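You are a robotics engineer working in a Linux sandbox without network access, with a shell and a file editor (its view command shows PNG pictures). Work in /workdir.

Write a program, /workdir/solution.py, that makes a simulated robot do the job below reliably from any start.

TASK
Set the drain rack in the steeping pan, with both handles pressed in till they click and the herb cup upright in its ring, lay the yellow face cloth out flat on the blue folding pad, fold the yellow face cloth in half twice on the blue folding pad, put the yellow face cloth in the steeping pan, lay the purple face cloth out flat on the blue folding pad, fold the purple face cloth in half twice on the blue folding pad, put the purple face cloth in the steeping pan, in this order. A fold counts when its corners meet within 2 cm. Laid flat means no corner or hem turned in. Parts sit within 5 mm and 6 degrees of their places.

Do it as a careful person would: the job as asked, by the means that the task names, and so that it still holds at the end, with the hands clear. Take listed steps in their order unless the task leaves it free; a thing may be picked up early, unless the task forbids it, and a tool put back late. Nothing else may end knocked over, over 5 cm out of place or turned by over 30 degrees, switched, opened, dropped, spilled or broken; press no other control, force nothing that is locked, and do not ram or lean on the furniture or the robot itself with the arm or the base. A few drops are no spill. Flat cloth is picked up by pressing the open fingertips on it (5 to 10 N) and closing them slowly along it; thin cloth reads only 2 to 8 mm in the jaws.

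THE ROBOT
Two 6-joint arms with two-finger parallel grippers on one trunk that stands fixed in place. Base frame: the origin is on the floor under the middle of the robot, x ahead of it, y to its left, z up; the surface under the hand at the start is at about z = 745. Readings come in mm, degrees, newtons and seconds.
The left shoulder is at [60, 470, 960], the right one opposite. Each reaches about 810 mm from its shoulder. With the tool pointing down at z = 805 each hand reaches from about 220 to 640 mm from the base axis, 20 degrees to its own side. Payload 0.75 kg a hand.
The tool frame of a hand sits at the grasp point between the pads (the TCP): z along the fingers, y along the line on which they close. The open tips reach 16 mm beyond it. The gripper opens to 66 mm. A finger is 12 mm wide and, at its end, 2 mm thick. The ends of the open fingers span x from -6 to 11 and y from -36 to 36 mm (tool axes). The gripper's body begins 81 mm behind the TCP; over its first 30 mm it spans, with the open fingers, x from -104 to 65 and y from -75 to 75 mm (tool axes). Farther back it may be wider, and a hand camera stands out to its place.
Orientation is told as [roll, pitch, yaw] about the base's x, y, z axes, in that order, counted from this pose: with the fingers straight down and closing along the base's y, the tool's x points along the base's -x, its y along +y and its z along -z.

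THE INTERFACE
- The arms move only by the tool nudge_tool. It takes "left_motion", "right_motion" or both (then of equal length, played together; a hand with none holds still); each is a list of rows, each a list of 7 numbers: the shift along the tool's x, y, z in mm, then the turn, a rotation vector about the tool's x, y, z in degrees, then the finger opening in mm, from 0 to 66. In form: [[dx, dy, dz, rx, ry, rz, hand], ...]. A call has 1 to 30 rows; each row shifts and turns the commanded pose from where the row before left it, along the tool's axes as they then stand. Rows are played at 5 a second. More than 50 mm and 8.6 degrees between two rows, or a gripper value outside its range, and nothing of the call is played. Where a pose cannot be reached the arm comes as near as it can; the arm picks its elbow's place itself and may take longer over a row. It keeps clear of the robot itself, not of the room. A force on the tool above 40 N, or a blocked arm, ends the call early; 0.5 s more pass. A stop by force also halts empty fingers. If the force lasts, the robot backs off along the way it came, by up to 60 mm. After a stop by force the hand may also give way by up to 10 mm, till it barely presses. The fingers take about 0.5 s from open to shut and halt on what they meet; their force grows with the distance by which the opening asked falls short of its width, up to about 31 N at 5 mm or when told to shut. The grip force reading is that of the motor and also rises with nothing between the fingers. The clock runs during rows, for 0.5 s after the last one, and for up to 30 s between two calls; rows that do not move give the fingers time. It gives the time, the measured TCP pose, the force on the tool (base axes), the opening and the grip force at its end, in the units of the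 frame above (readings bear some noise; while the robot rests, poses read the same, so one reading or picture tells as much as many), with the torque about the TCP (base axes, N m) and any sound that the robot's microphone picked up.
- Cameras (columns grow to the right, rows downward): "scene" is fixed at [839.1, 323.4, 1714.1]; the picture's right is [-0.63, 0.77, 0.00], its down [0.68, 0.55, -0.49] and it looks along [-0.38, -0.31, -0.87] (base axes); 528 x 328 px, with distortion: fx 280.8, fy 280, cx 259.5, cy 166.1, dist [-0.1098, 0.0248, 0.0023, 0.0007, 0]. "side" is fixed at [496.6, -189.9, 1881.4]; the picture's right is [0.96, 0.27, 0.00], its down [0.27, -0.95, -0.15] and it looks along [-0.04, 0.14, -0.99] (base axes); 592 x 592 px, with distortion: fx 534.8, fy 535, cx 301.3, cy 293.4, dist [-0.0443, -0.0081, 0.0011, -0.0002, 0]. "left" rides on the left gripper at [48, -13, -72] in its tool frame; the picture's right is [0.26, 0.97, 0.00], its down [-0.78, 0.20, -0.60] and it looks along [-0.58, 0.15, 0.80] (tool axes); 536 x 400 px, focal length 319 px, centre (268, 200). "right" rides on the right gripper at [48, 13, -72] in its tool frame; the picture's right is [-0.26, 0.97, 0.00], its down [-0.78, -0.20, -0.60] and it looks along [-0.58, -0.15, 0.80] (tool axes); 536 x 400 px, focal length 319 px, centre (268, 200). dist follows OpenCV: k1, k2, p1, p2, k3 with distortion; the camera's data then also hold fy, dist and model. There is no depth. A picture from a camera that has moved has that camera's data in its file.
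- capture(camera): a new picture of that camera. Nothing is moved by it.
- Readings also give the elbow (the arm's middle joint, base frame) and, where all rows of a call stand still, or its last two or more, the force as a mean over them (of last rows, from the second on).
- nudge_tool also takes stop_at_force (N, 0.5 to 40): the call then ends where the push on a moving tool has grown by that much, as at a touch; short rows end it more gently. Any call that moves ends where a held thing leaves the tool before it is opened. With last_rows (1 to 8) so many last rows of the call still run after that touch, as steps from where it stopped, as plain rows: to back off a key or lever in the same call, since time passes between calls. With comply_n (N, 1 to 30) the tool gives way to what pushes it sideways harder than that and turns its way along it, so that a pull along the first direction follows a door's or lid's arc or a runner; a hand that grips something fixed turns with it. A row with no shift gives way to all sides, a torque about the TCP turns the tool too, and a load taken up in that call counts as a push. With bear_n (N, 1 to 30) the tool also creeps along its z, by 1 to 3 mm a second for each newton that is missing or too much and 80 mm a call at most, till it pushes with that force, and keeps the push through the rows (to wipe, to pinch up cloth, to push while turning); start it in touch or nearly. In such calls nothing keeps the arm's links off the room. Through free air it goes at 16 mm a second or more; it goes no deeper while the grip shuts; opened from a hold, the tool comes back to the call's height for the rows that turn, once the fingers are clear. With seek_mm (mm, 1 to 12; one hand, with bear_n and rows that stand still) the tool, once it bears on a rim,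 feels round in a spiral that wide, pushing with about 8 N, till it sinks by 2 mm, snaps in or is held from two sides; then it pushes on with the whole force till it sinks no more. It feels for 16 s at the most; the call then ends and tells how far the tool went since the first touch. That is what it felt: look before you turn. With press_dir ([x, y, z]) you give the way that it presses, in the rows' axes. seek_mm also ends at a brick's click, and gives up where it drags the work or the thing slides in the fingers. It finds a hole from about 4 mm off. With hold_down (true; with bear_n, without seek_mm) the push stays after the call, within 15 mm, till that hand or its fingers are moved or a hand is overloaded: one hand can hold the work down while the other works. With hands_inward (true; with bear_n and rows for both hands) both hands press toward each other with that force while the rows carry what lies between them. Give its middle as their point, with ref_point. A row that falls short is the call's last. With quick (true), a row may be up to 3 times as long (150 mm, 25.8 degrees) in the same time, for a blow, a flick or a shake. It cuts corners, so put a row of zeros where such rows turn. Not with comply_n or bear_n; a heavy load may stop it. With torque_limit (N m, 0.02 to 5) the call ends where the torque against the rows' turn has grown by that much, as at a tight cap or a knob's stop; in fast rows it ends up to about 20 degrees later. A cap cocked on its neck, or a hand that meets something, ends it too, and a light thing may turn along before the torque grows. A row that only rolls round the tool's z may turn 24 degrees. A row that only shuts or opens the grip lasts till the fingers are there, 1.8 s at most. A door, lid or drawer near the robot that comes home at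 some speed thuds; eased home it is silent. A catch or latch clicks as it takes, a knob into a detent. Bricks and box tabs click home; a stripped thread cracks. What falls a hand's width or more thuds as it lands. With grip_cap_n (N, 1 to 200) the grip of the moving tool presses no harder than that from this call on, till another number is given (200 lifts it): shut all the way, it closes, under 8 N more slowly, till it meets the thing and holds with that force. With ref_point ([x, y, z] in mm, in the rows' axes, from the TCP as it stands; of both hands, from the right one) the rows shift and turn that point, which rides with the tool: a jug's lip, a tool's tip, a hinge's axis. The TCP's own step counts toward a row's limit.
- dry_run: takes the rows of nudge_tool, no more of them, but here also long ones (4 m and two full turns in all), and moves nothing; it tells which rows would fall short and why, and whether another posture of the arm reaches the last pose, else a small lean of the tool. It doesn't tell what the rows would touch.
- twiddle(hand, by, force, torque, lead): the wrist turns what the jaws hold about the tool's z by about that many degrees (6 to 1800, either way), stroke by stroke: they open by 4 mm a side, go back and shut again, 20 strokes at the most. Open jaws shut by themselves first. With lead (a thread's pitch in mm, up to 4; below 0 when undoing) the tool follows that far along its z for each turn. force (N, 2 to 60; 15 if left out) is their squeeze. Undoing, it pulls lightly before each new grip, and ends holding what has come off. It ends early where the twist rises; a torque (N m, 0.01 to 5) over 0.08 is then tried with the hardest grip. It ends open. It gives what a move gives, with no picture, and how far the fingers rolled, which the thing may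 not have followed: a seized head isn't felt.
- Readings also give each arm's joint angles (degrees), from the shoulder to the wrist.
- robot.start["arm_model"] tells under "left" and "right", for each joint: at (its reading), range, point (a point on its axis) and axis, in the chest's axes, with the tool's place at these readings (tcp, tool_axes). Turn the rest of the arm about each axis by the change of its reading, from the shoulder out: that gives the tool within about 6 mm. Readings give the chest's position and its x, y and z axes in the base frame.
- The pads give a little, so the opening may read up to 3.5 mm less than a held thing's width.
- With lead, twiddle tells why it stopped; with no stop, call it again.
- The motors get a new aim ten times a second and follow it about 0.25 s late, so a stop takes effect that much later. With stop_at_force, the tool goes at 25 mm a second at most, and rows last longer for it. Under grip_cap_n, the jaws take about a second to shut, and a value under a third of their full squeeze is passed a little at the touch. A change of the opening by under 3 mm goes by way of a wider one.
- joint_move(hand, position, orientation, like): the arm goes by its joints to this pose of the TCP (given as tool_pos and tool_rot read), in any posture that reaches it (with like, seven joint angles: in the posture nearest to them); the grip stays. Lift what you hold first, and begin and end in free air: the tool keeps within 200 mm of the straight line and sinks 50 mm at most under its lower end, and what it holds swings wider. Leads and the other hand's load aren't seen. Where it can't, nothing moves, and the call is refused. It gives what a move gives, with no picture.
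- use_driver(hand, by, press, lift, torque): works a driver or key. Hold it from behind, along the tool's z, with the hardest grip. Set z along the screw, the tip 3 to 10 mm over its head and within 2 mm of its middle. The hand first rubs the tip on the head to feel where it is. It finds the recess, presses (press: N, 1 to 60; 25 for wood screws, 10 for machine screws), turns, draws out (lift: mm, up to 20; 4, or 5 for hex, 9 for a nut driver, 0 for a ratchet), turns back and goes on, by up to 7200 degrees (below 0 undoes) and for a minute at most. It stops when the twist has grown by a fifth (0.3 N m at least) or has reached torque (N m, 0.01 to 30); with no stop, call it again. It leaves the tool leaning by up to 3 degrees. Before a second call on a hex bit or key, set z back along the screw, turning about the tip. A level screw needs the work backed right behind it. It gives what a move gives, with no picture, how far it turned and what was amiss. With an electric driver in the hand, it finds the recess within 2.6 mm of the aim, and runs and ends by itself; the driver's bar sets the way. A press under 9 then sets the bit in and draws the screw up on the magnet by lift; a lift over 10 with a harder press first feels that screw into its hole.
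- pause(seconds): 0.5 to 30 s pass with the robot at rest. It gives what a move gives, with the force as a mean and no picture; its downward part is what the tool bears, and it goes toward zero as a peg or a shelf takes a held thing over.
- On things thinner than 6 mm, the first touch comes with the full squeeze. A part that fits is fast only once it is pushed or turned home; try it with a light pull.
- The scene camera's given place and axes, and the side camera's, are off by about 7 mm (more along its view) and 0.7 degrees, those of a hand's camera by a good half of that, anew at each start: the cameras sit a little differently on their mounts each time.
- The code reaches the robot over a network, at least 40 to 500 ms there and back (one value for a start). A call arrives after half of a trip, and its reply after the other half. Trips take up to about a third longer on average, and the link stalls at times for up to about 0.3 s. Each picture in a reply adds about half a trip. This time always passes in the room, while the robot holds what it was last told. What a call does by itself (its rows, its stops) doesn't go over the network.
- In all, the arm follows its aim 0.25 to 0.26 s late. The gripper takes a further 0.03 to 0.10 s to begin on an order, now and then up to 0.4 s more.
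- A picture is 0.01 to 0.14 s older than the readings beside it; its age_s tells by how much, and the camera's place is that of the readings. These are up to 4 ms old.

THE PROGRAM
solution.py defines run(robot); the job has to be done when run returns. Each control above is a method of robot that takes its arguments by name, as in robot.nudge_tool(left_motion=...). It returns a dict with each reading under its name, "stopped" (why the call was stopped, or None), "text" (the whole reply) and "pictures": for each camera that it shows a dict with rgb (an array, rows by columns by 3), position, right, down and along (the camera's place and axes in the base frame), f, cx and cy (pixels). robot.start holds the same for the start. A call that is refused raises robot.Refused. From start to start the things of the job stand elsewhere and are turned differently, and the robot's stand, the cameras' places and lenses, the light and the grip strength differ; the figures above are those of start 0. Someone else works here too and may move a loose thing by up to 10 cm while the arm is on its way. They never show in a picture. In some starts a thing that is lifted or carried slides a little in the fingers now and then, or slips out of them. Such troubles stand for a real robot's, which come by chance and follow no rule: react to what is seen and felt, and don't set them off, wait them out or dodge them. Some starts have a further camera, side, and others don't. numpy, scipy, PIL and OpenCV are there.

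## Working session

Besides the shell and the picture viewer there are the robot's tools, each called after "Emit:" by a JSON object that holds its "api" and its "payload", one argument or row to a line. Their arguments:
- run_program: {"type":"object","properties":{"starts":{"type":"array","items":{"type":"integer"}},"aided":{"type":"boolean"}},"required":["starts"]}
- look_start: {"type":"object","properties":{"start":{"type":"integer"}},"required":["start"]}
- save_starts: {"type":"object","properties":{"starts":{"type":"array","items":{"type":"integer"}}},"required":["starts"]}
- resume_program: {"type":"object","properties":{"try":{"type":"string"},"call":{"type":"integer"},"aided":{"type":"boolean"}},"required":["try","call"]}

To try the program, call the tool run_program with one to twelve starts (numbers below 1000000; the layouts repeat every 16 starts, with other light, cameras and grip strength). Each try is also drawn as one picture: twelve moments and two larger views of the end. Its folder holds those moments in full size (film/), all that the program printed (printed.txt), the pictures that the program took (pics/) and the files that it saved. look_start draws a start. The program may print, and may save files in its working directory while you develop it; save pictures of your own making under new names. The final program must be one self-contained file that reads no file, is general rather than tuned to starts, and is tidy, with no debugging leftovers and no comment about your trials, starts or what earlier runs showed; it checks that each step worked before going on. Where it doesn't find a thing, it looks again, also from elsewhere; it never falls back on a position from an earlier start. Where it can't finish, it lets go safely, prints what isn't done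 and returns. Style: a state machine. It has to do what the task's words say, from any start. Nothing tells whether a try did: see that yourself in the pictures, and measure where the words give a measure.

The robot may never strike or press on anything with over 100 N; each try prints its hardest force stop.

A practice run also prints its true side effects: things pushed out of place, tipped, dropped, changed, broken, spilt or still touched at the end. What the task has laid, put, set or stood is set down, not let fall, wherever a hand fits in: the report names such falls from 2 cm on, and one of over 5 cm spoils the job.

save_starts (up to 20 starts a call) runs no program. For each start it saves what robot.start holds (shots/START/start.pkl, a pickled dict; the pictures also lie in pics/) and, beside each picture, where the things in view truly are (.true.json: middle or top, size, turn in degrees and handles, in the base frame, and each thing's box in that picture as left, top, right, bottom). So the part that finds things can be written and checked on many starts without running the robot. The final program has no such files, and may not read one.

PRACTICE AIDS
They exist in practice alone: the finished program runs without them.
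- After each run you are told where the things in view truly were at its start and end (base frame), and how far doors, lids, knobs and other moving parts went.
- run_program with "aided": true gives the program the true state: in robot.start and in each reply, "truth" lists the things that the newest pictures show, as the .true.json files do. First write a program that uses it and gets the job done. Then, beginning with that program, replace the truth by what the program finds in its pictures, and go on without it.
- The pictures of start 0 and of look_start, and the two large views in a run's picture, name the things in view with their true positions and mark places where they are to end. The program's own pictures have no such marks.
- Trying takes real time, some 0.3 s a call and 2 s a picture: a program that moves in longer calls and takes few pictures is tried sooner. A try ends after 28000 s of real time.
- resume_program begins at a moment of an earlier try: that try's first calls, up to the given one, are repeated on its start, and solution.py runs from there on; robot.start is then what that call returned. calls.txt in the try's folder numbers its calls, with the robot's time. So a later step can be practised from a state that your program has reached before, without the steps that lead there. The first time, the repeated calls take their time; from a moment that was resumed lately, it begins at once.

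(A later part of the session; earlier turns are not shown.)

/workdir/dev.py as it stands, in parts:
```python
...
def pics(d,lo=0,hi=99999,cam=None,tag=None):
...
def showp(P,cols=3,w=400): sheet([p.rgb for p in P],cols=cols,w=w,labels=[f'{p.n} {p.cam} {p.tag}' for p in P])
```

```bash
cd /workdir; cat src/70_cloth_vision.py; cat exp/c7.py; cat exp/ch.py; cat exp/hook.py
```

```text
# ---------------------------------------------------------------- seeing a cloth

TOP_VIEW = Chart(vec(530, 0), vec(340, 720), 2.0)
CLOTH_Z = PAD_Z + 2
SIDE = 277.0


def robot_mask(picture):
    """The pixels that the robot's arms and fingers may cover."""
    mask = np.zeros(picture.rgb.shape[:2], np.uint8) if picture.tool is None else finger_mask(picture).astype(np.uint8)
    for *centre, radius in picture.balls:
        ray = centre - picture.pose.p
        if ray @ picture.pose.R[:, 2] > radius:
            across = Rotation.align_vectors([unit(ray)], [UP])[0].apply(circle(np.zeros(3), radius, 12))
            cv2.fillConvexPoly(mask, np.clip(picture.project(centre + across), -3000, 3000).astype(np.int32), 1)
    return mask > 0


def colour_field(picture, colour):
    """Above zero where a pixel has the colour, and NaN where the robot hides what is there."""
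    field = likeness(cv2.GaussianBlur(picture.rgb, (0, 0), 0.7), colour)
    return np.where(robot_mask(picture) & (field < 0.3), np.nan, field)


def enclosed(points):
    return cv2.contourArea(np.array(points)[:, :2].astype(np.float32))


class Corner:
    """A bend of an outline: where its edges meet, which way it points, and how like a cloth's own corner it is."""

    def __init__(self, rim, index):
        arms = [rim[(index + way * np.arange(3, 21)) % len(rim)] for way in (1, -1)]
        middles = [arm.mean(0) for arm in arms]
        ways = [unit(arm[-7:].mean(0) - arm[:7].mean(0)) for arm in arms]
        meeting = middles[0] + ways[0] * np.linalg.lstsq(np.transpose(ways), middles[1] - middles[0], rcond=1e-3)[0][0]
        bow = max(np.abs(np.cross(arm - middle, way)).max() for arm, middle, way in zip(arms, middles, ways))
        self.index = index
        self.angle = abs(angle_about(UP, *ways))
        self.outward = -unit(ways[0] + ways[1])
        self.bluntness = np.linalg.norm(rim - meeting, axis=1).min()
        self.point = meeting if self.bluntness < 6 else rim[index]
        self.neatness = math.exp(-((self.angle - 90) / 22) ** 2 - (self.bluntness / 10) ** 2 - (bow / 5) ** 2)


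class Patch:
    """The part of the worktop that has a colour in all pictures that show it."""

    def __init__(self, pictures, colour, z=CLOTH_Z):
        points = TOP_VIEW.points(z)
        field = np.fmin.reduce([sample(colour_field(picture, colour), picture.project(points)) for picture in pictures])
        mask = opened(np.nan_to_num(field, nan=-1) > 0, 1)
        mask = ndimage.binary_fill_holes(largest(cv2.morphologyEx(mask.astype(np.uint8), cv2.MORPH_CLOSE, disc(2))))
        self.cells = points[mask]
        self.area = len(self.cells) * TOP_VIEW.step ** 2
        self.unseen = points[mask & ndimage.binary_dilation(np.isnan(field) & ~mask, iterations=2)]
        self.inside = TOP_VIEW.step * (ndimage.distance_transform_edt(mask) - ndimage.distance_transform_edt(~mask))
        self.found = self.area > 2500
        if self.found:
            self.middle = self.cells.mean(0)
            self.rim = self.trace(mask, z)
            self.corners = [Corner(self.rim, index) for index in self.bends()]

    @staticmethod
    def trace(mask, z):
        """The outline, anticlockwise and in steps of 2 mm."""
        cells = max(cv2.findContours(mask.astype(np.uint8), cv2.RETR_EXTERNAL, cv2.CHAIN_APPROX_NONE)[0], key=len)[::-1, 0]
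        xy = ndimage.gaussian_filter1d(TOP_VIEW.place(cells), 1, axis=0, mode="wrap")
        run = np.cumsum(np.linalg.norm(xy - np.roll(xy, 1, 0), axis=1))
        steps = np.arange(0, run[-1], 2.0)
        return np.column_stack([*(np.interp(steps, run, part, period=run[-1]) for part in xy.T), np.full(len(steps), z)])

    def bends(self):
        ahead, back = (np.roll(self.rim, shift, 0) - self.rim for shift in (-13, 13))
        angles = np.degrees(np.arctan2(np.cross(ahead, back)[:, 2], (ahead * back).sum(1))) % 360
        return np.flatnonzero((angles == ndimage.minimum_filter1d(angles, 27, mode="wrap")) & (angles < 150))

    def depth(self, points):
        """How far points lie inside the outline."""
        return np.nan_to_num(sample(self.inside, TOP_VIEW.cell(points)), nan=-99)

    def stray(self, a, b):
        """How far the outline strays from the straight line between two corners, by the way round that strays less."""
        away = np.abs(np.cross(np.roll(self.rim, -a.index, 0) - a.point, unit(b.point - a.point))[:, 2])
        return min(part.max() for part in np.split(away, [(b.index - a.index) % len(away)]))

    def quad(self):
        """The four corners that span the most of it, anticlockwise from the near right one; None if it has fewer."""
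        four = max(itertools.combinations(self.corners, 4), key=lambda four: enclosed([c.point for c in four]), default=None)
        if four is None:
            return None
        first = int(np.argmin([corner.point[0] + corner.point[1] for corner in four]))
        return four[first:] + four[:first]

    def lies_flat(self):
        """True if the outline is a whole square with four sharp corners."""
        quad = self.quad()
        if quad is None or min(corner.neatness for corner in quad) < 0.45:
            return False
        points = np.array([corner.point for corner in quad])
        sides = np.linalg.norm(points - np.roll(points, 1, 0), axis=1)
        return sides.min() > max(0.95 * sides.max(), 0.88 * SIDE) and self.area > 0.95 * np.mean(np.sort(sides)[1:]) ** 2


def hanging_length(picture, colour, top):
    """How far a cloth hangs down from the point where it is held."""
    rows, columns = np.nonzero(opened(np.nan_to_num(colour_field(picture, colour), nan=-1) > 0.2, 2))
    if len(rows) < 50:
        return 0.0
    rays = picture.rays(np.column_stack([columns, rows]))
    points = picture.pose.p + rays * ((rays[:, :2] @ (top - picture.pose.p)[:2]) / (rays[:, :2] ** 2).sum(1))[:, None]
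    near = np.linalg.norm((points - top)[:, :2], axis=1) < 130
    return float(top[2] - points[near, 2].min(initial=top[2]))


def find_pad(pictures):
    """The pose of the blue pad, or None unless its outline shows whole."""
    patch = Patch(pictures, "blue", PAD_Z)
    if patch.area < 30000:
        return None
    centre, size, angle = cv2.minAreaRect(patch.rim[:, :2].astype(np.float32))
    if np.abs(vec(*size) - PAD_HALF.sum()).max() > 25:
        return None
    return Pose(vec(*centre, PAD_Z), turn(UP * wrap(angle, 90)))
F1=[dict(f1_aside=0,f1_high=19),dict(f1_aside=-8,f1_high=19),dict(f1_aside=0,f1_high=25,f1_span=50,f1_roll=15),dict(f1_aside=-8,f1_high=16,f1_span=36,f1_roll=5,f1_slide=7)]
F2=[dict(),dict(f2_still=0,f2_high=35),dict(f2_span=48,f2_roll=16,f2_press=5,f2_flap=32),dict(f2_span=48,f2_roll=16,f2_press=5,f2_still=0,f2_high=33,f2_flap=32,f2_share=.3),dict(f2_span=54,f2_roll=30,f2_press=5,f2_gap=4,f2_flap=32)]
ST=[dict(),dict(st_roll=36,st_press=5,st_gap=4),dict(st_roll=18,st_press=5,st_high=30),dict(st_roll=48,st_press=5,st_gap=3,st_high=26)]
def closeups(W,tag):
    b=W.body; h=b.right; b.tag=tag; c=level(W.fixed+(20,20,0),770)
    b.go(b.left,parked(b.left),speed=220,spin=38,opening=OPEN)
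    for lean,toward in((0,0),(30,-40)):
        b.go(h,h.viewpoint(c,220,lean,toward),speed=220,spin=38,opening=OPEN); b.look(h)
    b.tag=''
def run(robot):
    try:
        b,A=quiet_assembly(robot); b.tag=''
        rough=rough_pad(b.look('scene'))
        b.travel({h:[h.viewpoint(rough,520,12)] for h in b.hands},speed=220,spin=38,opening=OPEN)
        pad=find_pad([b.look(h) for h in b.hands]); say('pad',pad and pad.p); pad=pad or Pose(rough,np.eye(3))
        n=start_no(); cycle=0; place=None; colour=('yellow','purple')[n%2]
        while time.time()-b.robot.t0<2500:
            cycle+=1; i,j,k=(n+cycle)%4,(n+cycle)%5,(n//4+cycle)%4
            W=Laundry(b,pad,colour,A.rack,A.posts()); W.place=place
            for v in(F1[i],F2[j],ST[k]): W.__dict__.update(v)
            say('== cloth',colour,'v1','ABCD'[i],'v2','abcde'[j],'v3','wxyz'[k])
            try:
                for m in range(12):
                    p=insp(W,'open')
                    if p.lies_flat() and W.on_pad(-3) and abs(wrap(bearing(p.quad()[2].point-p.quad()[1].point)-90))<12: break
                    attempt(W,W.work_open)
                else: say('NOT FLAT'); continue
                say('FLAT after',m)
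                if not attempt(W,W.fold_once): continue
                insp(W,'fold1')
                if not attempt(W,W.fold_twice): continue
                closeups(W,'close2'); insp(W,'fold2')
                W.rack=Pose(vec(400,-10,PAD_Z),turn(UP*90))
                if not attempt(W,W.stow,-10): continue
                insp(W,'stowed')
            except Setback as e: say('SB',e); W.recover()
            except Exception: say(traceback.format_exc()[-500:]); W.recover()
            finally: place=W.place
    except Exception: say(traceback.format_exc()[-700:])
import traceback
traced(Laundry,'hang','spread','fold_once','fold_twice','stow','recover')
K={'yellow':0,'purple':1}
_pinch=Laundry.pinch
def pinch2(self,*plans):
    b=self.body; self.pressed={}
    try: _pinch(self,*plans)
    finally:
        for p in plans:
            h=p.hand
            if h in self.pressed: 
                say('  P',h.side[0],*(('corner',p.corner.point[:2].astype(int),int(p.corner.angle),'neat',int(10*p.corner.neatness),'hem',int(p.over_hem),'rel',int(wrap(p.azimuth+90-bearing(p.corner.outward),180)),'tab',int(p.tab)) if isinstance(p,CornerPinch) else ('scoop','skew',getattr(p,'skew',0),'roll',getattr(p,'roll',0))),'spot',p.spot[:2],'az',int(p.azimuth),'span',int(p.span),'lean',p.lean,'off',self.pressed[h][0],'F',self.pressed[h][1].round(),'shut',self.shut_at[h]-p.spot,'jaw',h.opening)
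        if b.tag in('fold_once','fold_twice','stow'): b.look(plans[0].hand,'pinched'); tsay(b,K[self.colour],None,'pinched')
Laundry.pinch=pinch2
_lg=Laundry.let_go
def lg2(self,hands,*a):
    b=self.body
    if b.tag in('fold_once','fold_twice','stow','spread'):
        for h in hands: say('  E',h.side[0],h.tips,'err',h.pose.p-h.goal.p,'F',h.force.round(),'way',int(norm(hands[h][0])),'tilt',int(np.degrees(np.arccos(-h.pose.R[2,2]))),h.opening)
        if b.tag!='spread': b.look(h,b.tag+' end'); tsay(b,K[self.colour],None,'held')
    _lg(self,hands,*a)
Laundry.let_go=lg2
_fc=Laundry.find_corner
def fc2(self,h,g):
    r=_fc(self,h,g); say('  HEM',r[:2],'guess',g[:2]); tsay(self.body,K[self.colour],None,'mid'); return r
Laundry.find_corner=fc2
def spread_of(c):
    D=np.linalg.norm(c[:,None,:2]-c[None,:,:2],axis=2); return int(D.max())
def insp(W,tag):
    b=W.body; b.tag=tag; p=W.inspect(); b.tag=''; q=p.quad()
    say(f'I [{b.robot.n}]',tag,'area',int(100*p.area/SIDE**2),'flat',p.lies_flat(),'unseen',len(p.unseen),q and [c.point[:2].astype(int).tolist() for c in q],q and [int(10*c.neatness) for c in q]); c=tsay(b,K[W.colour])
    if tag=='fold2' and c is not None: say('  SPREAD',spread_of(c))
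    return p
def attempt(W,f,*a):
    try: f(*a); return True
    except Setback as e: W.recover(); return False
def stowed(W,A=None):
    b=W.body; h=b.right; b.tag='stowed'; b.go(h,h.viewpoint(W.rack.p,330,-15),speed=200,spin=36,opening=OPEN); b.look(h); c=tsay(b,K[W.colour],None,'stowed'); b.tag=''; say('  SPREAD',spread_of(c))
    b.home[K[W.colour]]=np.array(tcloth(b,K[W.colour])['centre'])
def bench(robot,run,colour='yellow'):
    b=resumed(robot,run); b.tag=''
    for h in b.hands: b.reset(h,h.pose)
    b.look('side'); T=b.robot.truth; g=lambda n:[t for t in T+b.robot.start['truth'] if t['name']==n][0]
    pad=Pose(g('blue folding pad')['top'],np.eye(3)); r=g('drain rack'); rack=Pose(level(r['centre'],PAD_Z),turn(UP*r['yaw']))
    posts=[(*rack.apply(s+SEATED_TOP),14) for s in SOCKETS]+[(*level(g('herb cup')['centre'],817),18)]+[(*p,5) for p in rack.apply(rectangle(RIM_INNER+4,RIM_Z-PAD_Z,8)[0])]
    return b,Laundry(b,pad,colour,rack,posts)
def variant():
    import fcntl
    with open('/workdir/tmp/queue','r+') as f:
        fcntl.flock(f,fcntl.LOCK_EX); L=f.read().split('\n'); f.seek(0); f.truncate(); f.write('\n'.join(L[1:]))
    say('ASSEMBLED 0'); say('== cloth yellow',L[0],time.strftime('%H:%M:%S')); return eval('dict('+L[0]+')')

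import pickle, time, json, os, sys
_LOG=open('dev.log','w',buffering=1)
def say(*a):
    print(*[np.round(x,1).tolist() if isinstance(x,(np.ndarray,float,np.floating)) else x for x in a],file=_LOG)
class Spy:
    def __init__(self,robot):
        self._r=robot; self.start=robot.start; self.Refused=robot.Refused; self.n=0; self.last=robot.start; self.t0=time.time()
    def __getattr__(self,name):
        def f(**kw):
            r=getattr(self._r,name)(**kw); self.n+=1
            if 'clock' in r: self.last=r
            self.truth=r.get('truth',getattr(self,'truth',None))
            extra=[l for l in r['text'].split('\n') if l!=r.get('stopped') and not l.startswith(('left_','right_','chest','clock','right joints','left joints','taken','stops so far'))]
            if extra or r.get('stopped'): say('   #',self.n,name,r.get('clock'),r.get('stopped'),extra)
            return r
        return f
_look=Body.look; _np=[0]
def _look2(self,source,tag=''):
    p=_look(self,source); _np[0]+=1; p.n=self.robot.n
    os.makedirs('P',exist_ok=True)
    d=dict(rgb=cv2.imencode('.png',p.rgb)[1],p=p.pose.p,R=p.pose.R,K=p.K,dist=p.dist,cam=source if isinstance(source,str) else source.side,tag=tag or getattr(self,'tag',''),truth=self.robot.truth,balls=p.balls,
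           hands={h.side:dict(p=h.pose.p,R=h.pose.R,rp=h.reading.p,rR=h.reading.R,opening=h.opening,errors=h.errors,mp=h.mount.p,mR=h.mount.R) for h in self.hands},clock=self.robot.last['clock'],real=time.time()-self.robot.t0)
    pickle.dump(d,open('P/%04d.pkl'%self.robot.n,'wb'))
    return p
Body.look=_look2
def things(b,name): return [t for t in (b.robot.truth or b.robot.start['truth']) if t['name']==name]
def show(b,h,tag=''):
    say(f'[{b.robot.n}] t={b.robot.last["clock"]} real={time.time()-b.robot.t0:.0f}',tag,h.side,'pos',h.pose.p,'err',h.pose.p-h.goal.p,'F',h.force,'open',h.opening,'ff',b.robot.last[h.side+'_finger_force'])
def full_calib(b):
    for h in b.hands: b.reset(h,parked(h))
    rack=Pose(rough_pad(b.look('scene')),np.eye(3)); S=[]
    for h in (b.right,b.left):
        s,rack=gather_sights(b,h,rack); S+=s; b.go(h,parked(h),speed=200,spin=36)
    t=time.time(); ok=calibrate(b.hands,S); rack=S[-1][1].pose@S[-1][2]; say('calib',ok,len(S),time.time()-t,rack.p,rotvec(rack.R))
    rel=np.array([[ring_relief(p,p.pose@r),ring_relief(p,p.pose@r@HALF_TURN)] for _,p,r in S]); say((rel*100).round().T)
    for h in b.hands: say(h.errors)
    b.sights=S
    return rack if np.nanmedian(rel[:,0])>np.nanmedian(rel[:,1]) else rack@HALF_TURN
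def cloth(b,k):
    return sorted(things(b,'face cloth'),key=lambda t:t['centre'][0])[k]
def tip_pose(point,R): return Pose(point-R@TIP_MIDDLE,R)
def brief(b,names=('drain rack','lifting handle','herb cup','steeping pan')):
    say('   T',' | '.join(f"{t['name'][:6]} {[int(x) for x in t['centre']]} y{t['yaw']:.0f} t{t['tilt']}" for t in (b.robot.truth or []) if t['name'] in names))
def traced(cls,*names):
    for n in names:
        def mk(f,n):
            def g(self,*a,**k):
                b=getattr(self,'body',self); old=getattr(b,'tag',''); b.tag=n; say(f'> {n} [{b.robot.n}] t={b.robot.last["clock"]} real={time.time()-b.robot.t0:.0f}')
                try: return f(self,*a,**k)
                except Setback as e: say('SETBACK',n,e); raise
                finally: b.tag=old
            return g
        setattr(cls,n,mk(getattr(cls,n),n))
def logged(name,fmt=lambda r:r):
    f=globals()[name]
    def g(*a,**k):
        r=f(*a,**k); x=fmt(r); say('   ',name,*(x if isinstance(x,tuple) else (x,))); return r
    globals()[name]=g
def assemble(b,rack):
    A=Assembly(b,rack)
    for _,p,r in b.sights: A.see_rack(p)
    fresh=False; bad=0
    for k in range(10):
        try:
            if not fresh: A.survey(); fresh=True; say(*A.knobs,A.cup,A.pan.p)
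            if not any(A.seated): A.fit_handle()
            elif not A.in_pan: A.set_rack(); say('rack',A.rack.p,rotvec(A.rack.R),'pan',A.pan.p,rotvec(A.pan.R))
            elif not all(A.seated): A.fit_handle()
            else: A.fit_cup(); break
        except Setback as e:
            fresh=False; A.let_go(); bad+=1
            if bad>2: break
    return A
def start_no(): return int(os.getcwd().split('start')[-1])
def tcloth(b,k,cam=None):
    """truth of yellow (0) / purple (1), tracked by exclusion"""
    if cam: b.look(cam,'truth')
    T=things(b,'face cloth')
    if not hasattr(b,'home'):
        b.home=[np.array(t['centre']) for t in sorted([t for t in b.robot.start['truth'] if t['name']=='face cloth'],key=lambda t:t['centre'][0])]
    T=[t for t in T if norm(np.array(t['centre'])-b.home[1-k])>4]
    return T[0] if T else None
def tsay(b,k,cam=None,tag=''):
    t=tcloth(b,k,cam)
    if t is None: say('  C none'); return None
    c=np.array(t['own_corners'])
    say('  C',tag,c.astype(int).tolist(),'sides',np.linalg.norm(c-np.roll(c,-1,0),axis=1).astype(int).tolist(),'open',str(t['lies_open']),'top',t['top_z'])
    return c

def resumed(robot,run):
    """Body for a resumed try: calibration from the earlier run's last picture"""
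    import glob
    n=start_no(); s=pickle.load(open(f'/workdir/shots/{n}/start.pkl','rb'))
    now=robot.start; spy=Spy(robot); spy.start=dict(s,truth=pickle.load(open(sorted(glob.glob(f'/workdir/runs/{run}_start{n}/P/*.pkl'))[0],'rb'))['truth'])
    b=Body(spy); spy.last=now
    e=pickle.load(open(sorted(glob.glob(f'/workdir/runs/{run}_start{n}/P/*.pkl'))[-1],'rb'))
    r=robot.pause(seconds=0.5); spy.last=r
    for h in b.hands:
        h.errors=e['hands'][h.side]['errors']; h.take(r); h.command=h.reading; h.asked=OPEN if h.opening>20 else 0; h.goal=h.pose
    return b

def gap(b):
    A,B=b.left.balls(),b.right.balls()
    return float((np.linalg.norm(A[:,None,:3]-B[None,:,:3],axis=2)-A[:,None,3]-B[None,:,3]).min())
def quiet_assembly(robot):
    traced(Assembly,'survey','fit_handle','set_rack','fit_cup')
    f=Part.in_hand
    def g(self,P,held):
        r=f(self,P,held)
        if r is not held: d=held.inverse()@r; say('   slid',d.p,rotvec(d.R))
        return r
    Part.in_hand=g
    b=Body(Spy(robot)); rack=full_calib(b); A=assemble(b,rack); A.view(A.pan.p); brief(b)
    for h in b.hands: b.reset(h,parked(h))
    say('ASSEMBLED',b.robot.n)
    return b,A
```

```bash
cd /workdir; cat src/10_base.py src/25_body.py
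```

```text
import copy
import itertools
import math

import cv2
import numpy as np
from scipy import ndimage
from scipy.optimize import least_squares
from scipy.spatial.transform import Rotation

UP = np.array([0.0, 0.0, 1.0])
FINGERS_DOWN = np.diag([-1.0, 1.0, -1.0])


# ---------------------------------------------------------------- geometry

def vec(*values):
    return np.array(values, float)


def norm(v):
    return float(np.linalg.norm(v))


def unit(v):
    v = np.asarray(v, float)
    return v / max(norm(v), 1e-9)


def level(point, z):
    return vec(point[0], point[1], z)


def heading(degrees):
    return vec(math.cos(math.radians(degrees)), math.sin(math.radians(degrees)), 0.0)


def bearing(v):
    return math.degrees(math.atan2(v[1], v[0]))


def wrap(degrees, period=360.0):
    return (degrees + period / 2) % period - period / 2


def turn(rotvec_degrees):
    return cv2.Rodrigues(np.radians(np.asarray(rotvec_degrees, float)))[0]


def rotvec(matrix):
    return Rotation.from_matrix(matrix).as_rotvec(degrees=True)


class Pose:
    """A rigid placement: position p in mm, and axes in the columns of R."""

    def __init__(self, p, R):
        self.p = np.array(p, float)
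        self.R = np.array(R, float)

    def __matmul__(self, other):
        return Pose(self.p + self.R @ other.p, self.R @ other.R)

    def inverse(self):
        return Pose(-self.R.T @ self.p, self.R.T)

    def apply(self, points):
        return np.asarray(points, float) @ self.R.T + self.p

    def shifted(self, shift):
        return Pose(self.p + shift, self.R)

    def toward(self, other, share):
        return Pose(self.p + share * (other.p - self.p), turn(share * rotvec(other.R @ self.R.T)) @ self.R)


WORLD = Pose(np.zeros(3), np.eye(3))


def tilted(azimuth, lean):
    """Tool axes with the fingers leant from straight down toward an azimuth, closing level across it."""
    return turn(UP * azimuth) @ turn([0, -lean, 0]) @ FINGERS_DOWN


def angle_about(axis, a, b):
    return math.degrees(math.atan2(np.cross(a, b) @ axis, a @ b))


class Picture:
    """An image with its lens and the pose of its camera (x right, y down, z along)."""

    def __init__(self, data):
        self.rgb = np.ascontiguousarray(data["rgb"], np.uint8)
        axes = np.column_stack([data["right"], data["down"], data["along"]])
        self.pose = Pose(data["position"], Rotation.from_matrix(axes).as_matrix())
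        self.K = np.array([[data["f"], 0, data["cx"] - 0.5], [0, data.get("fy", data["f"]), data["cy"] - 0.5], [0, 0, 1]])
        self.dist = np.array(data.get("dist", np.zeros(5)), float)

    def project(self, points, pose=None):
        pose = pose or self.pose
        q = (np.asarray(points, float) - pose.p) @ pose.R
        xy = q[..., :2] / np.maximum(q[..., 2:], 1.0)
        if self.dist.any():
            k1, k2, p1, p2, k3 = self.dist
            x, y = xy[..., 0], xy[..., 1]
            r2 = np.minimum(x * x + y * y, 2.0)
            gain = 1 + r2 * (k1 + r2 * (k2 + r2 * k3))
            xy = np.stack([x * gain + 2 * p1 * x * y + p2 * (r2 + 2 * x * x),
                           y * gain + p1 * (r2 + 2 * y * y) + 2 * p2 * x * y], -1)
        return xy * np.diag(self.K)[:2] + self.K[:2, 2]

    def rays(self, pixels):
        pixels = np.asarray(pixels, float)
        xy = cv2.undistortPoints(pixels.reshape(-1, 1, 2), self.K, self.dist).reshape(pixels.shape)
        return np.concatenate([xy, np.ones(pixels.shape[:-1] + (1,))], -1) @ self.pose.R.T

    def at_height(self, pixels, z):
        rays = self.rays(pixels)
        return self.pose.p + rays * ((z - self.pose.p[2]) / np.minimum(rays[..., 2], -1e-3))[..., None]


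# ---------------------------------------------------------------- moving

OPEN = 66.0
FINGER_TIP = vec(7.7, 33.4, 17.0)
TIP_MIDDLE = vec(3.5, 0.0, 16.5)
FRICTION = vec(0.18, 1.15, 0.62, 0.2, 0.33, 0.28)
LONGEST = 582.0


class Hand:
    """One arm: what it reads, what it was told, and where it truly is."""

    def __init__(self, side, start):
        self.side = side
        self.sign = 1 if side == "left" else -1
        self.shoulder = vec(*start["arm_model"][side]["point"][1]) + start["chest position"]
        self.errors = np.zeros(len(ERROR_SPREAD))
        self.friction = FRICTION.copy()
        self.droop = vec(0, -0.25, -0.1, 0, 0.05, 0)
        self.way = np.zeros(6)
        self.take(start)
        self.command = self.reading
        self.mount = self.reading.inverse() @ Picture(start["pictures"][side]).pose
        self.asked = min(self.opening, OPEN)
        self.goal = self.pose

    def take(self, reply):
        angles = Rotation.from_euler("xyz", reply[self.side + "_tool_rot"], degrees=True)
        self.reading = Pose(reply[self.side + "_tool_pos"], angles.as_matrix() @ FINGERS_DOWN)
        self.opening = float(reply[self.side + "_opening"])
        self.force = vec(*reply.get(self.side + "_mean force", reply[self.side + "_ft_force"]))

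    @property
    def pose(self):
        return true_tool(self.shoulder, self.reading, self.errors)

    def reading_for(self, pose):
        reading = pose
        for _ in range(4):
            found = true_tool(self.shoulder, reading, self.errors)
            reading = Pose(reading.p + pose.p - found.p, pose.R @ found.R.T @ reading.R)
        return reading

    def stretch(self, pose):
        """How far the wrist would be from the shoulder."""
        return norm(pose.p - HAND_LENGTH * pose.R[:, 2] - self.shoulder)

    def margin(self, pose):
        """How far a pose lies inside what the arm does with ease, in mm or degrees; below zero it lies outside."""
        points, axes = arm_frames(self.shoulder, pose)
        bend = angle_about(axes[4], axes[3], axes[5])
        return min(LONGEST - self.stretch(pose), norm((points[3] - self.shoulder)[:2]) - 150, bend - 20, 118 - bend,
                   120 - abs(angle_about(axes[3], axes[1], axes[4])), 160 - abs(angle_about(axes[5], axes[4], pose.R[:, 1])))

    def balls(self, pose=None):
        """Rows of centre and radius that together enclose the arm."""
        pose = pose or self.pose
        shoulder, _, elbow, wrist = arm_frames(self.shoulder, pose)[0][:4]
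        links = np.vstack([np.linspace(shoulder, elbow, 8), np.linspace(elbow, wrist, 8), np.linspace(wrist, pose.p, 7)[:4]])
        half = self.opening / 2
        gripper = np.array([(2, side * (half + flare), z, radius) for side in (-1, 1)
                            for flare, z, radius in ((1, 11, 9), (7, 0, 12), (12, -15, 17), (17, -35, 24), (10, -65, 36))]
                           + [(48, 0, -72, 36), (-70, 0, -96, 42), (0, 45, -96, 42), (0, -45, -96, 42)])
        return np.vstack([np.column_stack([links, np.full(len(links), 52.0)]),
                          np.column_stack([pose.apply(gripper[:, :3]), gripper[:, 3]])])

    @property
    def tips(self):
        return self.pose.apply(TIP_MIDDLE)

    def within_reach(self, pose):
        """The pose, drawn level toward the shoulder as far as the arm is too short for it."""
        wrist = pose.p - HAND_LENGTH * pose.R[:, 2] - self.shoulder
        excess = norm(wrist[:2]) - math.sqrt(max((LONGEST + 3) ** 2 - wrist[2] ** 2, 0))
        return pose.shifted(-max(excess, 0) * unit(wrist * (1, 1, 0)))

    def between(self, a, b, count):
        """Poses from one to another; the tool swings about the upright the way that its wrist can go."""
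        facings = [bearing(np.cross(pose.R[:, 1], UP)) for pose in (a, b)]
        outward = [bearing(pose.p - self.shoulder) for pose in (a, b)]
        swing = wrap(facings[1] - outward[1]) - wrap(facings[0] - outward[0]) + wrap(outward[1] - outward[0])
        unswung = Pose(b.p, turn(-UP * swing) @ b.R)
        poses = [(a.toward(unswung, share), share) for share in np.linspace(0, 1, count + 1)[1:]]
        return [Pose(pose.p, turn(UP * swing * share) @ pose.R) for pose, share in poses]

    def row_to(self, command, opening):
        step = self.command.inverse() @ command
        shift, spin = step.p, rotvec(step.R)
        shift, spin = shift * min(1, 49.5 / max(norm(shift), 1)), spin * min(1, 8.5 / max(norm(spin), 1))
        self.command = self.command @ Pose(shift, turn(spin))
        self.asked = float(np.clip(opening, 0, OPEN))
        return [*map(float, shift), *map(float, spin), self.asked]

    def commands(self, poses, ease):
        """Commands that lead each joint by its friction, and at last let it rest where it is wanted."""
        result, before = [], self.reading
        for pose in poses:
            wanted = self.reading_for(pose)
            steps = joint_steps(self.shoulder, before, wanted)
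            if np.abs(steps).max() > 0.02 or not result:
                self.way = np.clip(steps / 0.08, -1, 1)
            result.append(swung(self.shoulder, wanted, self.droop + self.friction * self.way))
            before = wanted
        self.goal = poses[-1]
        return result + ([result[-1], swung(self.shoulder, before, self.droop)] if ease else [])

    def learn(self):
        """After a free move, correct each joint's lead by what it fell short."""
        short = np.clip(joint_steps(self.shoulder, self.reading, self.reading_for(self.goal)), -1, 1)
        self.droop = np.clip(self.droop + 0.4 * short, -2.5, 2.5)
        self.friction = np.clip(self.friction + 0.3 * short * self.way, 0.3 * FRICTION, 2 * FRICTION)

    def aim(self, point, lean, toward=0.0, twist=0.0):
        """Tool axes at a point: leant away from the shoulder, that lean swung by toward, the tool turned by twist."""
        outward = bearing(point - self.shoulder)
        return turn(heading(outward + toward + 90) * -lean) @ turn(UP * (outward + twist)) @ FINGERS_DOWN

    def viewpoint(self, point, distance, lean=0.0, toward=0.0, twist=0.0):
        """A pose from which the camera sees a point between the fingertips, leant more if the arm is too short."""
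        sight = unit(TIP_MIDDLE - self.mount.p)
        while True:
            R = self.aim(point, lean, toward, twist)
            pose = Pose(point - R @ (self.mount.p + sight * distance), R)
            if self.stretch(pose) < LONGEST - 10 or lean > 60:
                return pose
            lean, toward = lean + 2, toward * 0.95


class Body:
    """Both arms and the cameras."""

    def __init__(self, robot):
        self.robot = robot
        self.left, self.right = Hand("left", robot.start), Hand("right", robot.start)
        self.hands = (self.left, self.right)
        self.fixed = [name for name in ("scene", "side") if name in robot.start["pictures"]]
        self.heard = ""

    def gap(self, poses):
        """The room left between the arms when they take these poses."""
        a, b = (hand.balls(poses.get(hand)) for hand in self.hands)
        return float((np.linalg.norm(a[:, None, :3] - b[:, :3], axis=2) - a[:, 3:] - b[:, 3]).min())

    def other(self, hand):
        return self.right if hand is self.left else self.left

    def play(self, rows, **options):
        """Play rows for each hand named; tells why they were stopped, if they were."""
        for first in range(0, len(next(iter(rows.values()))), 30):
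            motions = {hand.side + "_motion": part[first:first + 30] for hand, part in rows.items()}
            reply = self.robot.nudge_tool(**motions, **options)
            self.heard += reply["text"]
            for hand in self.hands:
                hand.take(reply)
                if hand.side + " hand out of reach" in reply["text"]:
                    hand.command = swung(hand.shoulder, hand.reading, hand.droop + 0.5 * hand.friction * hand.way)
                    hand.goal = hand.pose
            if reply["stopped"]:
                for hand in rows:
                    hand.command, hand.goal = hand.reading, hand.pose
                return reply["stopped"]
        return None

    def travel(self, ways, speed=170.0, spin=30.0, opening=None, ease=True, free=True, **options):
        """Lead each hand through its poses; the hands keep in step."""
        starts = {hand: hand.pose for hand in ways}
        tracks = {hand: [] for hand in ways}
        for leg in range(max(map(len, ways.values()))):
            ends = {hand: way[min(leg, len(way) - 1)] for hand, way in ways.items()}
            seconds = 0.2
            for hand in ways:
                first = hand.between(starts[hand], ends[hand], 4)[0]
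                seconds = max(seconds, 4 * norm(first.p - starts[hand].p) / speed,
                              4 * norm(rotvec(first.R @ starts[hand].R.T)) / spin)
            for hand in ways:
                tracks[hand] += map(hand.within_reach, hand.between(starts[hand], ends[hand], math.ceil(5 * seconds)))
            starts = ends
        rows = {hand: [hand.row_to(command, hand.asked if opening is None else opening)
                       for command in hand.commands(track, ease)] for hand, track in tracks.items()}
        stopped = self.play(rows, **options)
        if ease and free and not stopped:
            for hand in ways:
                hand.learn()
        return stopped

    def go(self, hand, *poses, **options):
        return self.travel({hand: poses}, **options)

    def settle(self, goals, within=1.0, tries=3):
        """Repeat the last bit of a free move until the hands are where they should be."""
        for _ in range(tries):
            off = {hand: [pose] for hand, pose in goals.items() if norm((hand.pose.p - pose.p) * (1, 1, 0.3)) > within}
            if not off:
                break
            self.travel(off)

    def reset(self, hand, pose):
        """Go to a pose in free air by the joints, which also tells the command exactly."""
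        command = hand.reading_for(pose)
        angles = Rotation.from_matrix(command.R @ FINGERS_DOWN).as_euler("xyz", degrees=True)
        reply = self.robot.joint_move(hand=hand.side, position=command.p.tolist(), orientation=angles.tolist())
        for each in self.hands:
            each.take(reply)
        hand.command, hand.goal = (hand.reading, hand.pose) if reply["stopped"] else (command, pose)

    def grip(self, hands, opening, seconds=0.2, **options):
        count = max(1, round(5 * seconds))
        return self.play({hand: [hand.row_to(hand.command, width) for width in np.linspace(hand.asked, opening, count + 1)[1:]]
                          for hand in hands}, **options)

    def look(self, source):
        """A new picture from a hand or a fixed camera, placed in the true frame."""
        if isinstance(source, str):
            picture = Picture(self.robot.capture(camera=source)["pictures"][source])
            picture.tool = None
        else:
            picture = Picture(self.robot.capture(camera=source.side)["pictures"][source.side])
            source.reading = picture.reading = picture.pose @ source.mount.inverse()
            picture.tool, picture.opening = source.pose, source.opening
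            picture.pose = picture.tool @ true_mount(source.mount, source.errors)
        picture.balls = np.vstack([hand.balls() for hand in self.hands if hand is not source])
        return picture
```

```bash
cd /workdir; cat tmp/s9.py; timeout 120 ./py tmp/s9.py 024; cat dv.py; cat cl
```

```text
import sys; sys.path.insert(0,'/workdir/tmp')
from s4 import *
I=lambda v:str(np.round(v).astype(int).tolist()).replace(' ','')
for D in cloths(sys.argv[1]):
    ix=D['ix']; o=D['open'][ix]
    if abs(np.linalg.norm(o[0]-o[3])-275)>20: continue
    p,h,f=[D[k][ix] for k in('fold_once_pinched','fold_once_held','fold1')]; Q=D['Q']['open']; off=np.median((o[:,:2]-Q),0)
    s=f"{D['s']} {D['head'].split()[2]}"
    for side,b,t in(('r',0,1),('l',3,2)):
        P=[l for l in D['P']['fold_once'] if l.split()[1]==side][-1]; E=[l for l in D['E']['fold_once'] if l.split()[1]==side][-1]
        tip=np.array(eval(re.search(r'\[.*?\]',E)[0])); tip[:2]+=off
        sk=re.search(r'skew (\d+) roll (\d+)',P); 
        s+=f" |{side} sk{sk[1]:>2} r{sk[2]:>2} j{P.split()[-1]} z{int(o[b,2])-752:<2} vis{o[b,0]-Q[b][0]-off[0]:+.0f} slide{p[b,0]-o[b,0]:+.0f},{h[b,0]-p[b,0]:+.0f},{f[b,0]-h[b,0]:+.0f} tipz{tip[2]-749:.0f} held{I(h[t]-tip)} land{I((f[t]-tip)[:2])} z{f[t,2]-752:.0f}"
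    print(s)
48 B |r sk40 r12 j2.8 z0  vis-1 slide+3,+0,+0 tipz22 held[0,0,7] land[-45,-13] z0 |l sk20 r12 j4.7 z4  vis-2 slide+3,+0,-1 tipz21 held[0,6,-3] land[-53,9] z9
48 C |r sk40 r15 j4.8 z4  vis-0 slide+6,+0,+0 tipz25 held[3,-4,1] land[-33,-23] z12 |l sk15 r15 j2.3 z0  vis-0 slide+0,+0,+0 tipz21 held[-2,2,8] land[-49,1] z-4
48 D |r sk30 r 5 j2.3 z8  vis+1 slide+6,+1,-2 tipz18 held[-1,-7,8] land[-25,-17] z7 |l sk 5 r 5 j2.3 z10 vis-1 slide+2,+0,-1 tipz17 held[-2,13,0] land[-35,18] z16
48 A |r sk20 r12 j3.9 z4  vis-1 slide+4,+0,+0 tipz22 held[-1,-11,9] land[-47,-22] z9 |l sk30 r12 j1.8 z14 vis-1 slide+2,-2,-4 tipz22 held[-4,2,5] land[-56,4] z0
49 C |r sk15 r15 j3.6 z0  vis+0 slide+5,+0,+0 tipz26 held[2,-12,3] land[-48,-16] z10 |l sk25 r15 j2.7 z12 vis-2 slide+2,+0,-2 tipz25 held[0,8,-2] land[-63,10] z7
50 D |r sk25 r 5 j2.7 z6  vis+2 slide+5,+1,-1 tipz14 held[4,-13,4] land[40,-19] z11 |l sk 0 r 5 j2.3 z2  vis-1 slide+5,+0,+0 tipz21 held[-2,13,12] land[7,16] z22
50 A |r sk35 r12 j1.8 z0  vis+2 slide+2,+0,+0 tipz19 held[2,-7,6] land[-24,-9] z11 |l sk15 r12 j1.9 z10 vis+0 slide+0,+0,-2 tipz21 held[1,5,6] land[-37,14] z12
52 B |r sk35 r12 j3.0 z9  vis-1 slide+0,+0,-2 tipz19 held[2,-10,2] land[-26,-17] z13 |l sk 5 r12 j2.4 z8  vis+0 slide+0,+0,-1 tipz20 held[-2,14,0] land[-34,8] z10
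52 C |r sk30 r15 j4.8 z11 vis+0 slide+7,+0,+0 tipz24 held[3,-7,0] land[19,-12] z12 |l sk10 r15 j4.4 z9  vis-0 slide+6,+0,+0 tipz24 held[1,11,-2] land[4,12] z26
52 D |r sk25 r 5 j3.2 z8  vis-1 slide+14,+0,-2 tipz18 held[4,-9,3] land[-30,-23] z12 |l sk 0 r 5 j2.5 z0  vis+1 slide+10,+0,+0 tipz17 held[-2,0,13] land[-46,4] z1
52 B |r sk40 r12 j2.8 z1  vis-0 slide+0,+0,+0 tipz20 held[0,-6,7] land[-10,-19] z6 |l sk 0 r12 j2.9 z5  vis-2 slide+0,+0,+0 tipz20 held[-2,19,4] land[-39,10] z5
53 C |r sk40 r15 j2.3 z11 vis+4 slide+0,+0,-3 tipz25 held[0,-4,7] land[-28,-17] z8 |l sk35 r15 j3.2 z13 vis+1 slide+0,+1,-2 tipz24 held[-1,3,0] land[-32,-2] z15
54 D |r sk30 r 5 j3.4 z8  vis-2 slide+8,+0,-1 tipz19 held[-2,-7,15] land[-25,-15] z9 |l sk20 r 5 j4.7 z7  vis+1 slide+7,+0,-2 tipz14 held[3,10,-1] land[-16,16] z17
54 A |r sk40 r12 j2.7 z7  vis-2 slide+0,+0,+0 tipz20 held[2,-15,8] land[-16,-26] z12 |l sk15 r12 j2.3 z3  vis+2 slide+0,+0,+0 tipz20 held[0,14,4] land[-35,9] z8
54 B |r sk30 r12 j2.1 z12 vis-2 slide+0,+0,-3 tipz21 held[1,-6,7] land[-28,-13] z9 |l sk35 r12 j2.5 z5  vis-0 slide+3,+0,-1 tipz19 held[1,6,6] land[-33,15] z5
54 C |r sk40 r15 j2.7 z2  vis-1 slide+0,+0,+0 tipz25 held[-2,-1,14] land[14,-2] z29 |l sk15 r15 j3.4 z6  vis+1 slide+4,+0,+0 tipz24 held[-1,13,5] land[19,18] z25
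54 D |r sk25 r 5 j2.8 z11 vis+0 slide+3,+2,-2 tipz19 held[-3,-12,14] land[-32,-15] z15 |l sk20 r 5 j3.8 z5  vis-0 slide+8,+0,-1 tipz19 held[1,12,3] land[-45,16] z16
56 B |r sk20 r12 j3.4 z6  vis-3 slide+0,+0,+0 tipz21 held[1,-13,8] land[-14,-21] z5 |l sk10 r12 j2.7 z6  vis-1 slide+0,+0,+0 tipz19 held[-2,4,6] land[-41,6] z4
56 C |r sk20 r15 j3.5 z8  vis-1 slide+3,+1,-1 tipz26 held[3,-12,6] land[15,-15] z12 |l sk15 r15 j3.6 z0  vis-3 slide+1,+0,+0 tipz26 held[0,13,3] land[12,14] z17
56 D |r sk20 r 5 j3.9 z8  vis+0 slide+11,+0,+0 tipz18 held[3,-14,6] land[15,-18] z13 |l sk 0 r 5 j3.9 z0  vis-4 slide+3,-1,+1 tipz14 held[-3,16,1] land[18,18] z14
56 A |r sk10 r12 j3.4 z0  vis-2 slide+4,+0,+0 tipz22 held[1,-14,6] land[-39,-16] z12 |l sk30 r12 j2.7 z4  vis-4 slide+1,+1,+0 tipz19 held[-2,1,4] land[-31,8] z9
56 B |r sk10 r12 j3.8 z0  vis+0 slide+3,+0,+0 tipz20 held[2,-16,6] land[-42,-15] z7 |l sk20 r12 j2.3 z3  vis-0 slide+3,+0,+0 tipz20 held[2,9,-1] land[-51,11] z7
58 D |r sk20 r 5 j2.6 z0  vis-3 slide+9,+0,+0 tipz24 held[-1,-14,8] land[-24,-25] z12 |l sk 0 r 5 j2.8 z11 vis+2 slide+18,-2,+1 tipz18 held[-4,10,21] land[-44,16] z0
58 A |r sk20 r12 j3.4 z1  vis-2 slide+0,+1,-1 tipz18 held[-2,-13,6] land[-41,-7] z5 |l sk 0 r 5 j3.8 z7  vis-0 slide+20,+0,-2 tipz18 held[-2,11,14] land[-42,22] z3
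from dev import *
for f in sorted(glob.glob('/workdir/src/[2-9]*.py')): exec(open(f).read())
#!/bin/bash
# cl RUN START [pattern] [width]: cloth part of the log
sed -n '/ASSEMBLED/,$p' runs/$1_start$2/dev.log | grep -v "stops so far: [0-9]*, the hardest at [0-9]* N'\]$" | grep -E "${3:-.}" | sed -E 's/([0-9])\.[0-9]+/\1/g; s/real=[0-9]+//; s/, /,/g; s/\],\[/ /g; s/\[\[/[/g; s/\]\]/]/g; s/  +/ /g' | cut -c1-${4:-150}
```

```bash
cd /workdir; cat dev.py | head -50; cat tmp/c.py; cat tmp/s4.py
```

```text
import pickle,cv2,numpy as np,glob,json,sys
exec(open('/workdir/src/10_base.py').read())
def sheet(ims,path='/workdir/tmp/a.png',cols=3,w=536,labels=None):
    out=[]
    h=max(int(round(i.shape[0]*w/i.shape[1])) for i in ims)
    h=min(h,w)
    for k,im in enumerate(ims):
        if im.ndim==2: im=cv2.cvtColor(im.astype(np.uint8),cv2.COLOR_GRAY2RGB)
        s=min(w/im.shape[1],h/im.shape[0])
        im=cv2.resize(im,None,fx=s,fy=s,interpolation=cv2.INTER_AREA if s<1 else cv2.INTER_CUBIC)
        c=np.zeros((h,w,3),np.uint8); c[:min(h,im.shape[0]),:min(w,im.shape[1])]=im[:h,:w,::-1]
        cv2.putText(c,str(labels[k] if labels is not None else k),(4,16),0,0.5,(0,0,255),2 if w>400 else 1); out.append(c)
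    while len(out)%cols: out.append(np.zeros_like(out[0]))
    cv2.imwrite(path,np.vstack([np.hstack(out[i:i+cols]) for i in range(0,len(out),cols)]))
def load(p): return pickle.load(open(glob.glob(f'/workdir/runs/{p}/log.pkl')[-1],'rb'))
def tool(r,h): return Pose(r[h+'_tool_pos'],Rotation.from_euler('xyz',r[h+'_tool_rot'],degrees=True).as_matrix()@FINGERS_DOWN)
np.set_printoptions(precision=2,suppress=True,linewidth=180)
import os
def rundir(s,k=-1): return sorted(glob.glob(f'/workdir/runs/*_start{s}'))[k] if isinstance(s,int) else glob.glob(f'/workdir/runs/{s}')[-1]
def pics(d,lo=0,hi=99999,cam=None,tag=None):
    out=[]
    for f in sorted(glob.glob(rundir(d)+'/P/*.pkl')):
        n=int(f[-8:-4])
        if not lo<=n<=hi: continue
        e=pickle.load(open(f,'rb'))
        if cam and e['cam'] not in cam or tag and tag not in e['tag']: continue
        p=Picture.__new__(Picture); p.rgb=cv2.imdecode(e['rgb'],1); p.pose=Pose(e['p'],e['R']); p.K=e['K']; p.dist=e['dist']; p.n=n; p.e=e; p.cam=e['cam']; p.tag=e['tag']
        p.tool=None; p.balls=e.get('balls',np.zeros((0,4)))
        if p.cam in e['hands']: h=e['hands'][p.cam]; p.tool=Pose(h['p'],h['R']); p.opening=h['opening']
        out.append(p)
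    return out
def showp(P,cols=3,w=400): sheet([p.rgb for p in P],cols=cols,w=w,labels=[f'{p.n} {p.cam} {p.tag}' for p in P])
from dv import *
import sys
# crops around the cloth: RUN_startN[:tag,tag]
out=[]
for a in sys.argv[1:]:
    run,tags=(a.split(':')+['fold2,stowed'])[:2]
    for f in sorted(glob.glob(f'/workdir/runs/{run}/P/*.pkl')):
        d=pickle.load(open(f,'rb'))
        if d['tag'] not in tags.split(',') or d['cam'] in('side','scene'): continue
        im=cv2.imdecode(d['rgb'],1); col='yellow'
        m=largest(opened(likeness(im,col)>0.2,2)); ys,xs=np.nonzero(m)
        if len(xs)<50: continue
        cx,cy=(xs.min()+xs.max())//2,(ys.min()+ys.max())//2; r=max(np.ptp(xs),np.ptp(ys))//2+15
        c=cv2.resize(cv2.getRectSubPix(im,(2*int(r),2*int(r)),(float(cx),float(cy))),(260,260),interpolation=cv2.INTER_CUBIC)
        cv2.putText(c,f"{run[:3]}/{run.split('t')[-1]} {f[-8:-4]} {d['tag']}",(3,13),0,0.45,(255,255,255),1); out.append(c)
N=6
while len(out)%N and len(out)>N: out.append(np.zeros_like(out[0]))
cv2.imwrite('/workdir/tmp/a.png',np.vstack([np.hstack(out[i:i+N]) for i in range(0,len(out),N)])[...,::-1])
import re,sys,glob,numpy as np
def cloths(run):
  for f in sorted(glob.glob(f'/workdir/runs/{run}_start*/dev.log'),key=lambda f:int(re.search(r'start(\d+)',f)[1])):
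    s=re.search(r'start(\d+)',f)[1]
    for part in open(f).read().split('ASSEMBLED')[-1].split('== cloth')[1:]:
        L=part.split('\n'); D=dict(s=s,head=L[0].strip(),P={},E={},Q={},n={}); tag=None; act=None
        for l in L:
            m=re.match(r'I \[(\d+)\] (\S+) area (\d+) flat (\w+) unseen (\d+) (\[\[.*\]\])?',l)
            if m: tag=m[2]; D['Q'][tag]=np.array(eval(m[6])) if m[6] else None; D['n'][tag]=int(m[1]); D[tag+'area']=int(m[3])
            m=re.match(r'> (\w+)',l)
            if m: act=m[1]; D['P'][act]=[]; D['E'][act]=[]
            m=re.match(r'  C (\w*) (\[\[.*\]\]) sides',l)
            if m: D[(act+'_'+m[1]) if m[1] in('pinched','held') else (m[1] or tag)]=np.array(eval(m[2]),float)
            if l.startswith('  P'): D['P'][act].append(l)
            if l.startswith('  E'): D['E'][act].append(l)
        if 'fold1' not in D: continue
        c=D['open']; far=np.argsort(-c[:,0])[:2]; near=np.argsort(c[:,0])[:2]
        D['ix']=[near[np.argmin(c[near,1])],far[np.argmin(c[far,1])],far[np.argmax(c[far,1])],near[np.argmax(c[near,1])]]  # Bf,Tf,Tm,Bm
        yield D
def sp(c): return int(np.linalg.norm(c[:,None,:2]-c[None,:,:2],axis=2).max())
if __name__=='__main__':
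  for D in cloths(sys.argv[1]):
    ix=D['ix']; g=lambda k:D[k][ix][:,:2].astype(int)
    o=g('open'); a=g('fold1'); s=f"{D['s']}{D['head'][0]} {' '.join(D['head'].split()[2::2])} flat ne({o[0,0]},{o[0,1]}) hems {o[3,1]-o[0,1]},{o[2,1]-o[1,1]} sk{o[3,0]-o[0,0]:+d} |F1 R{(a[1]-a[0]).tolist()} L{(a[2]-a[3]).tolist()}"
    for k in('fold2','stowed'):
        if k in D: b=g(k); s+=f" |{k[:2]} {(b[1:]-b[0]).tolist()} <{sp(D[k])}>"
    s+=' jaws '+','.join(l.split()[-1] for k in('fold_twice','stow') for l in D['P'].get(k,[]))
    print(s.replace(', ',',').replace('],[',' ').replace('[[','[').replace(']]',']'))
```

```bash
cd /workdir; cat > tmp/t1.py <<'E'
from dv import *
P=[]
for s,k in((48,0),(52,1),(52,3),(56,1),(56,3),(54,3)):
    L=pics(f'024_start{s}',tag='fold_once end'); P.append(L[k]); L[k].tag=str(s)+' '+str(k)
showp(P,3,400)
E
timeout 200 ./py tmp/t1.py
```

```text
(no output)
```

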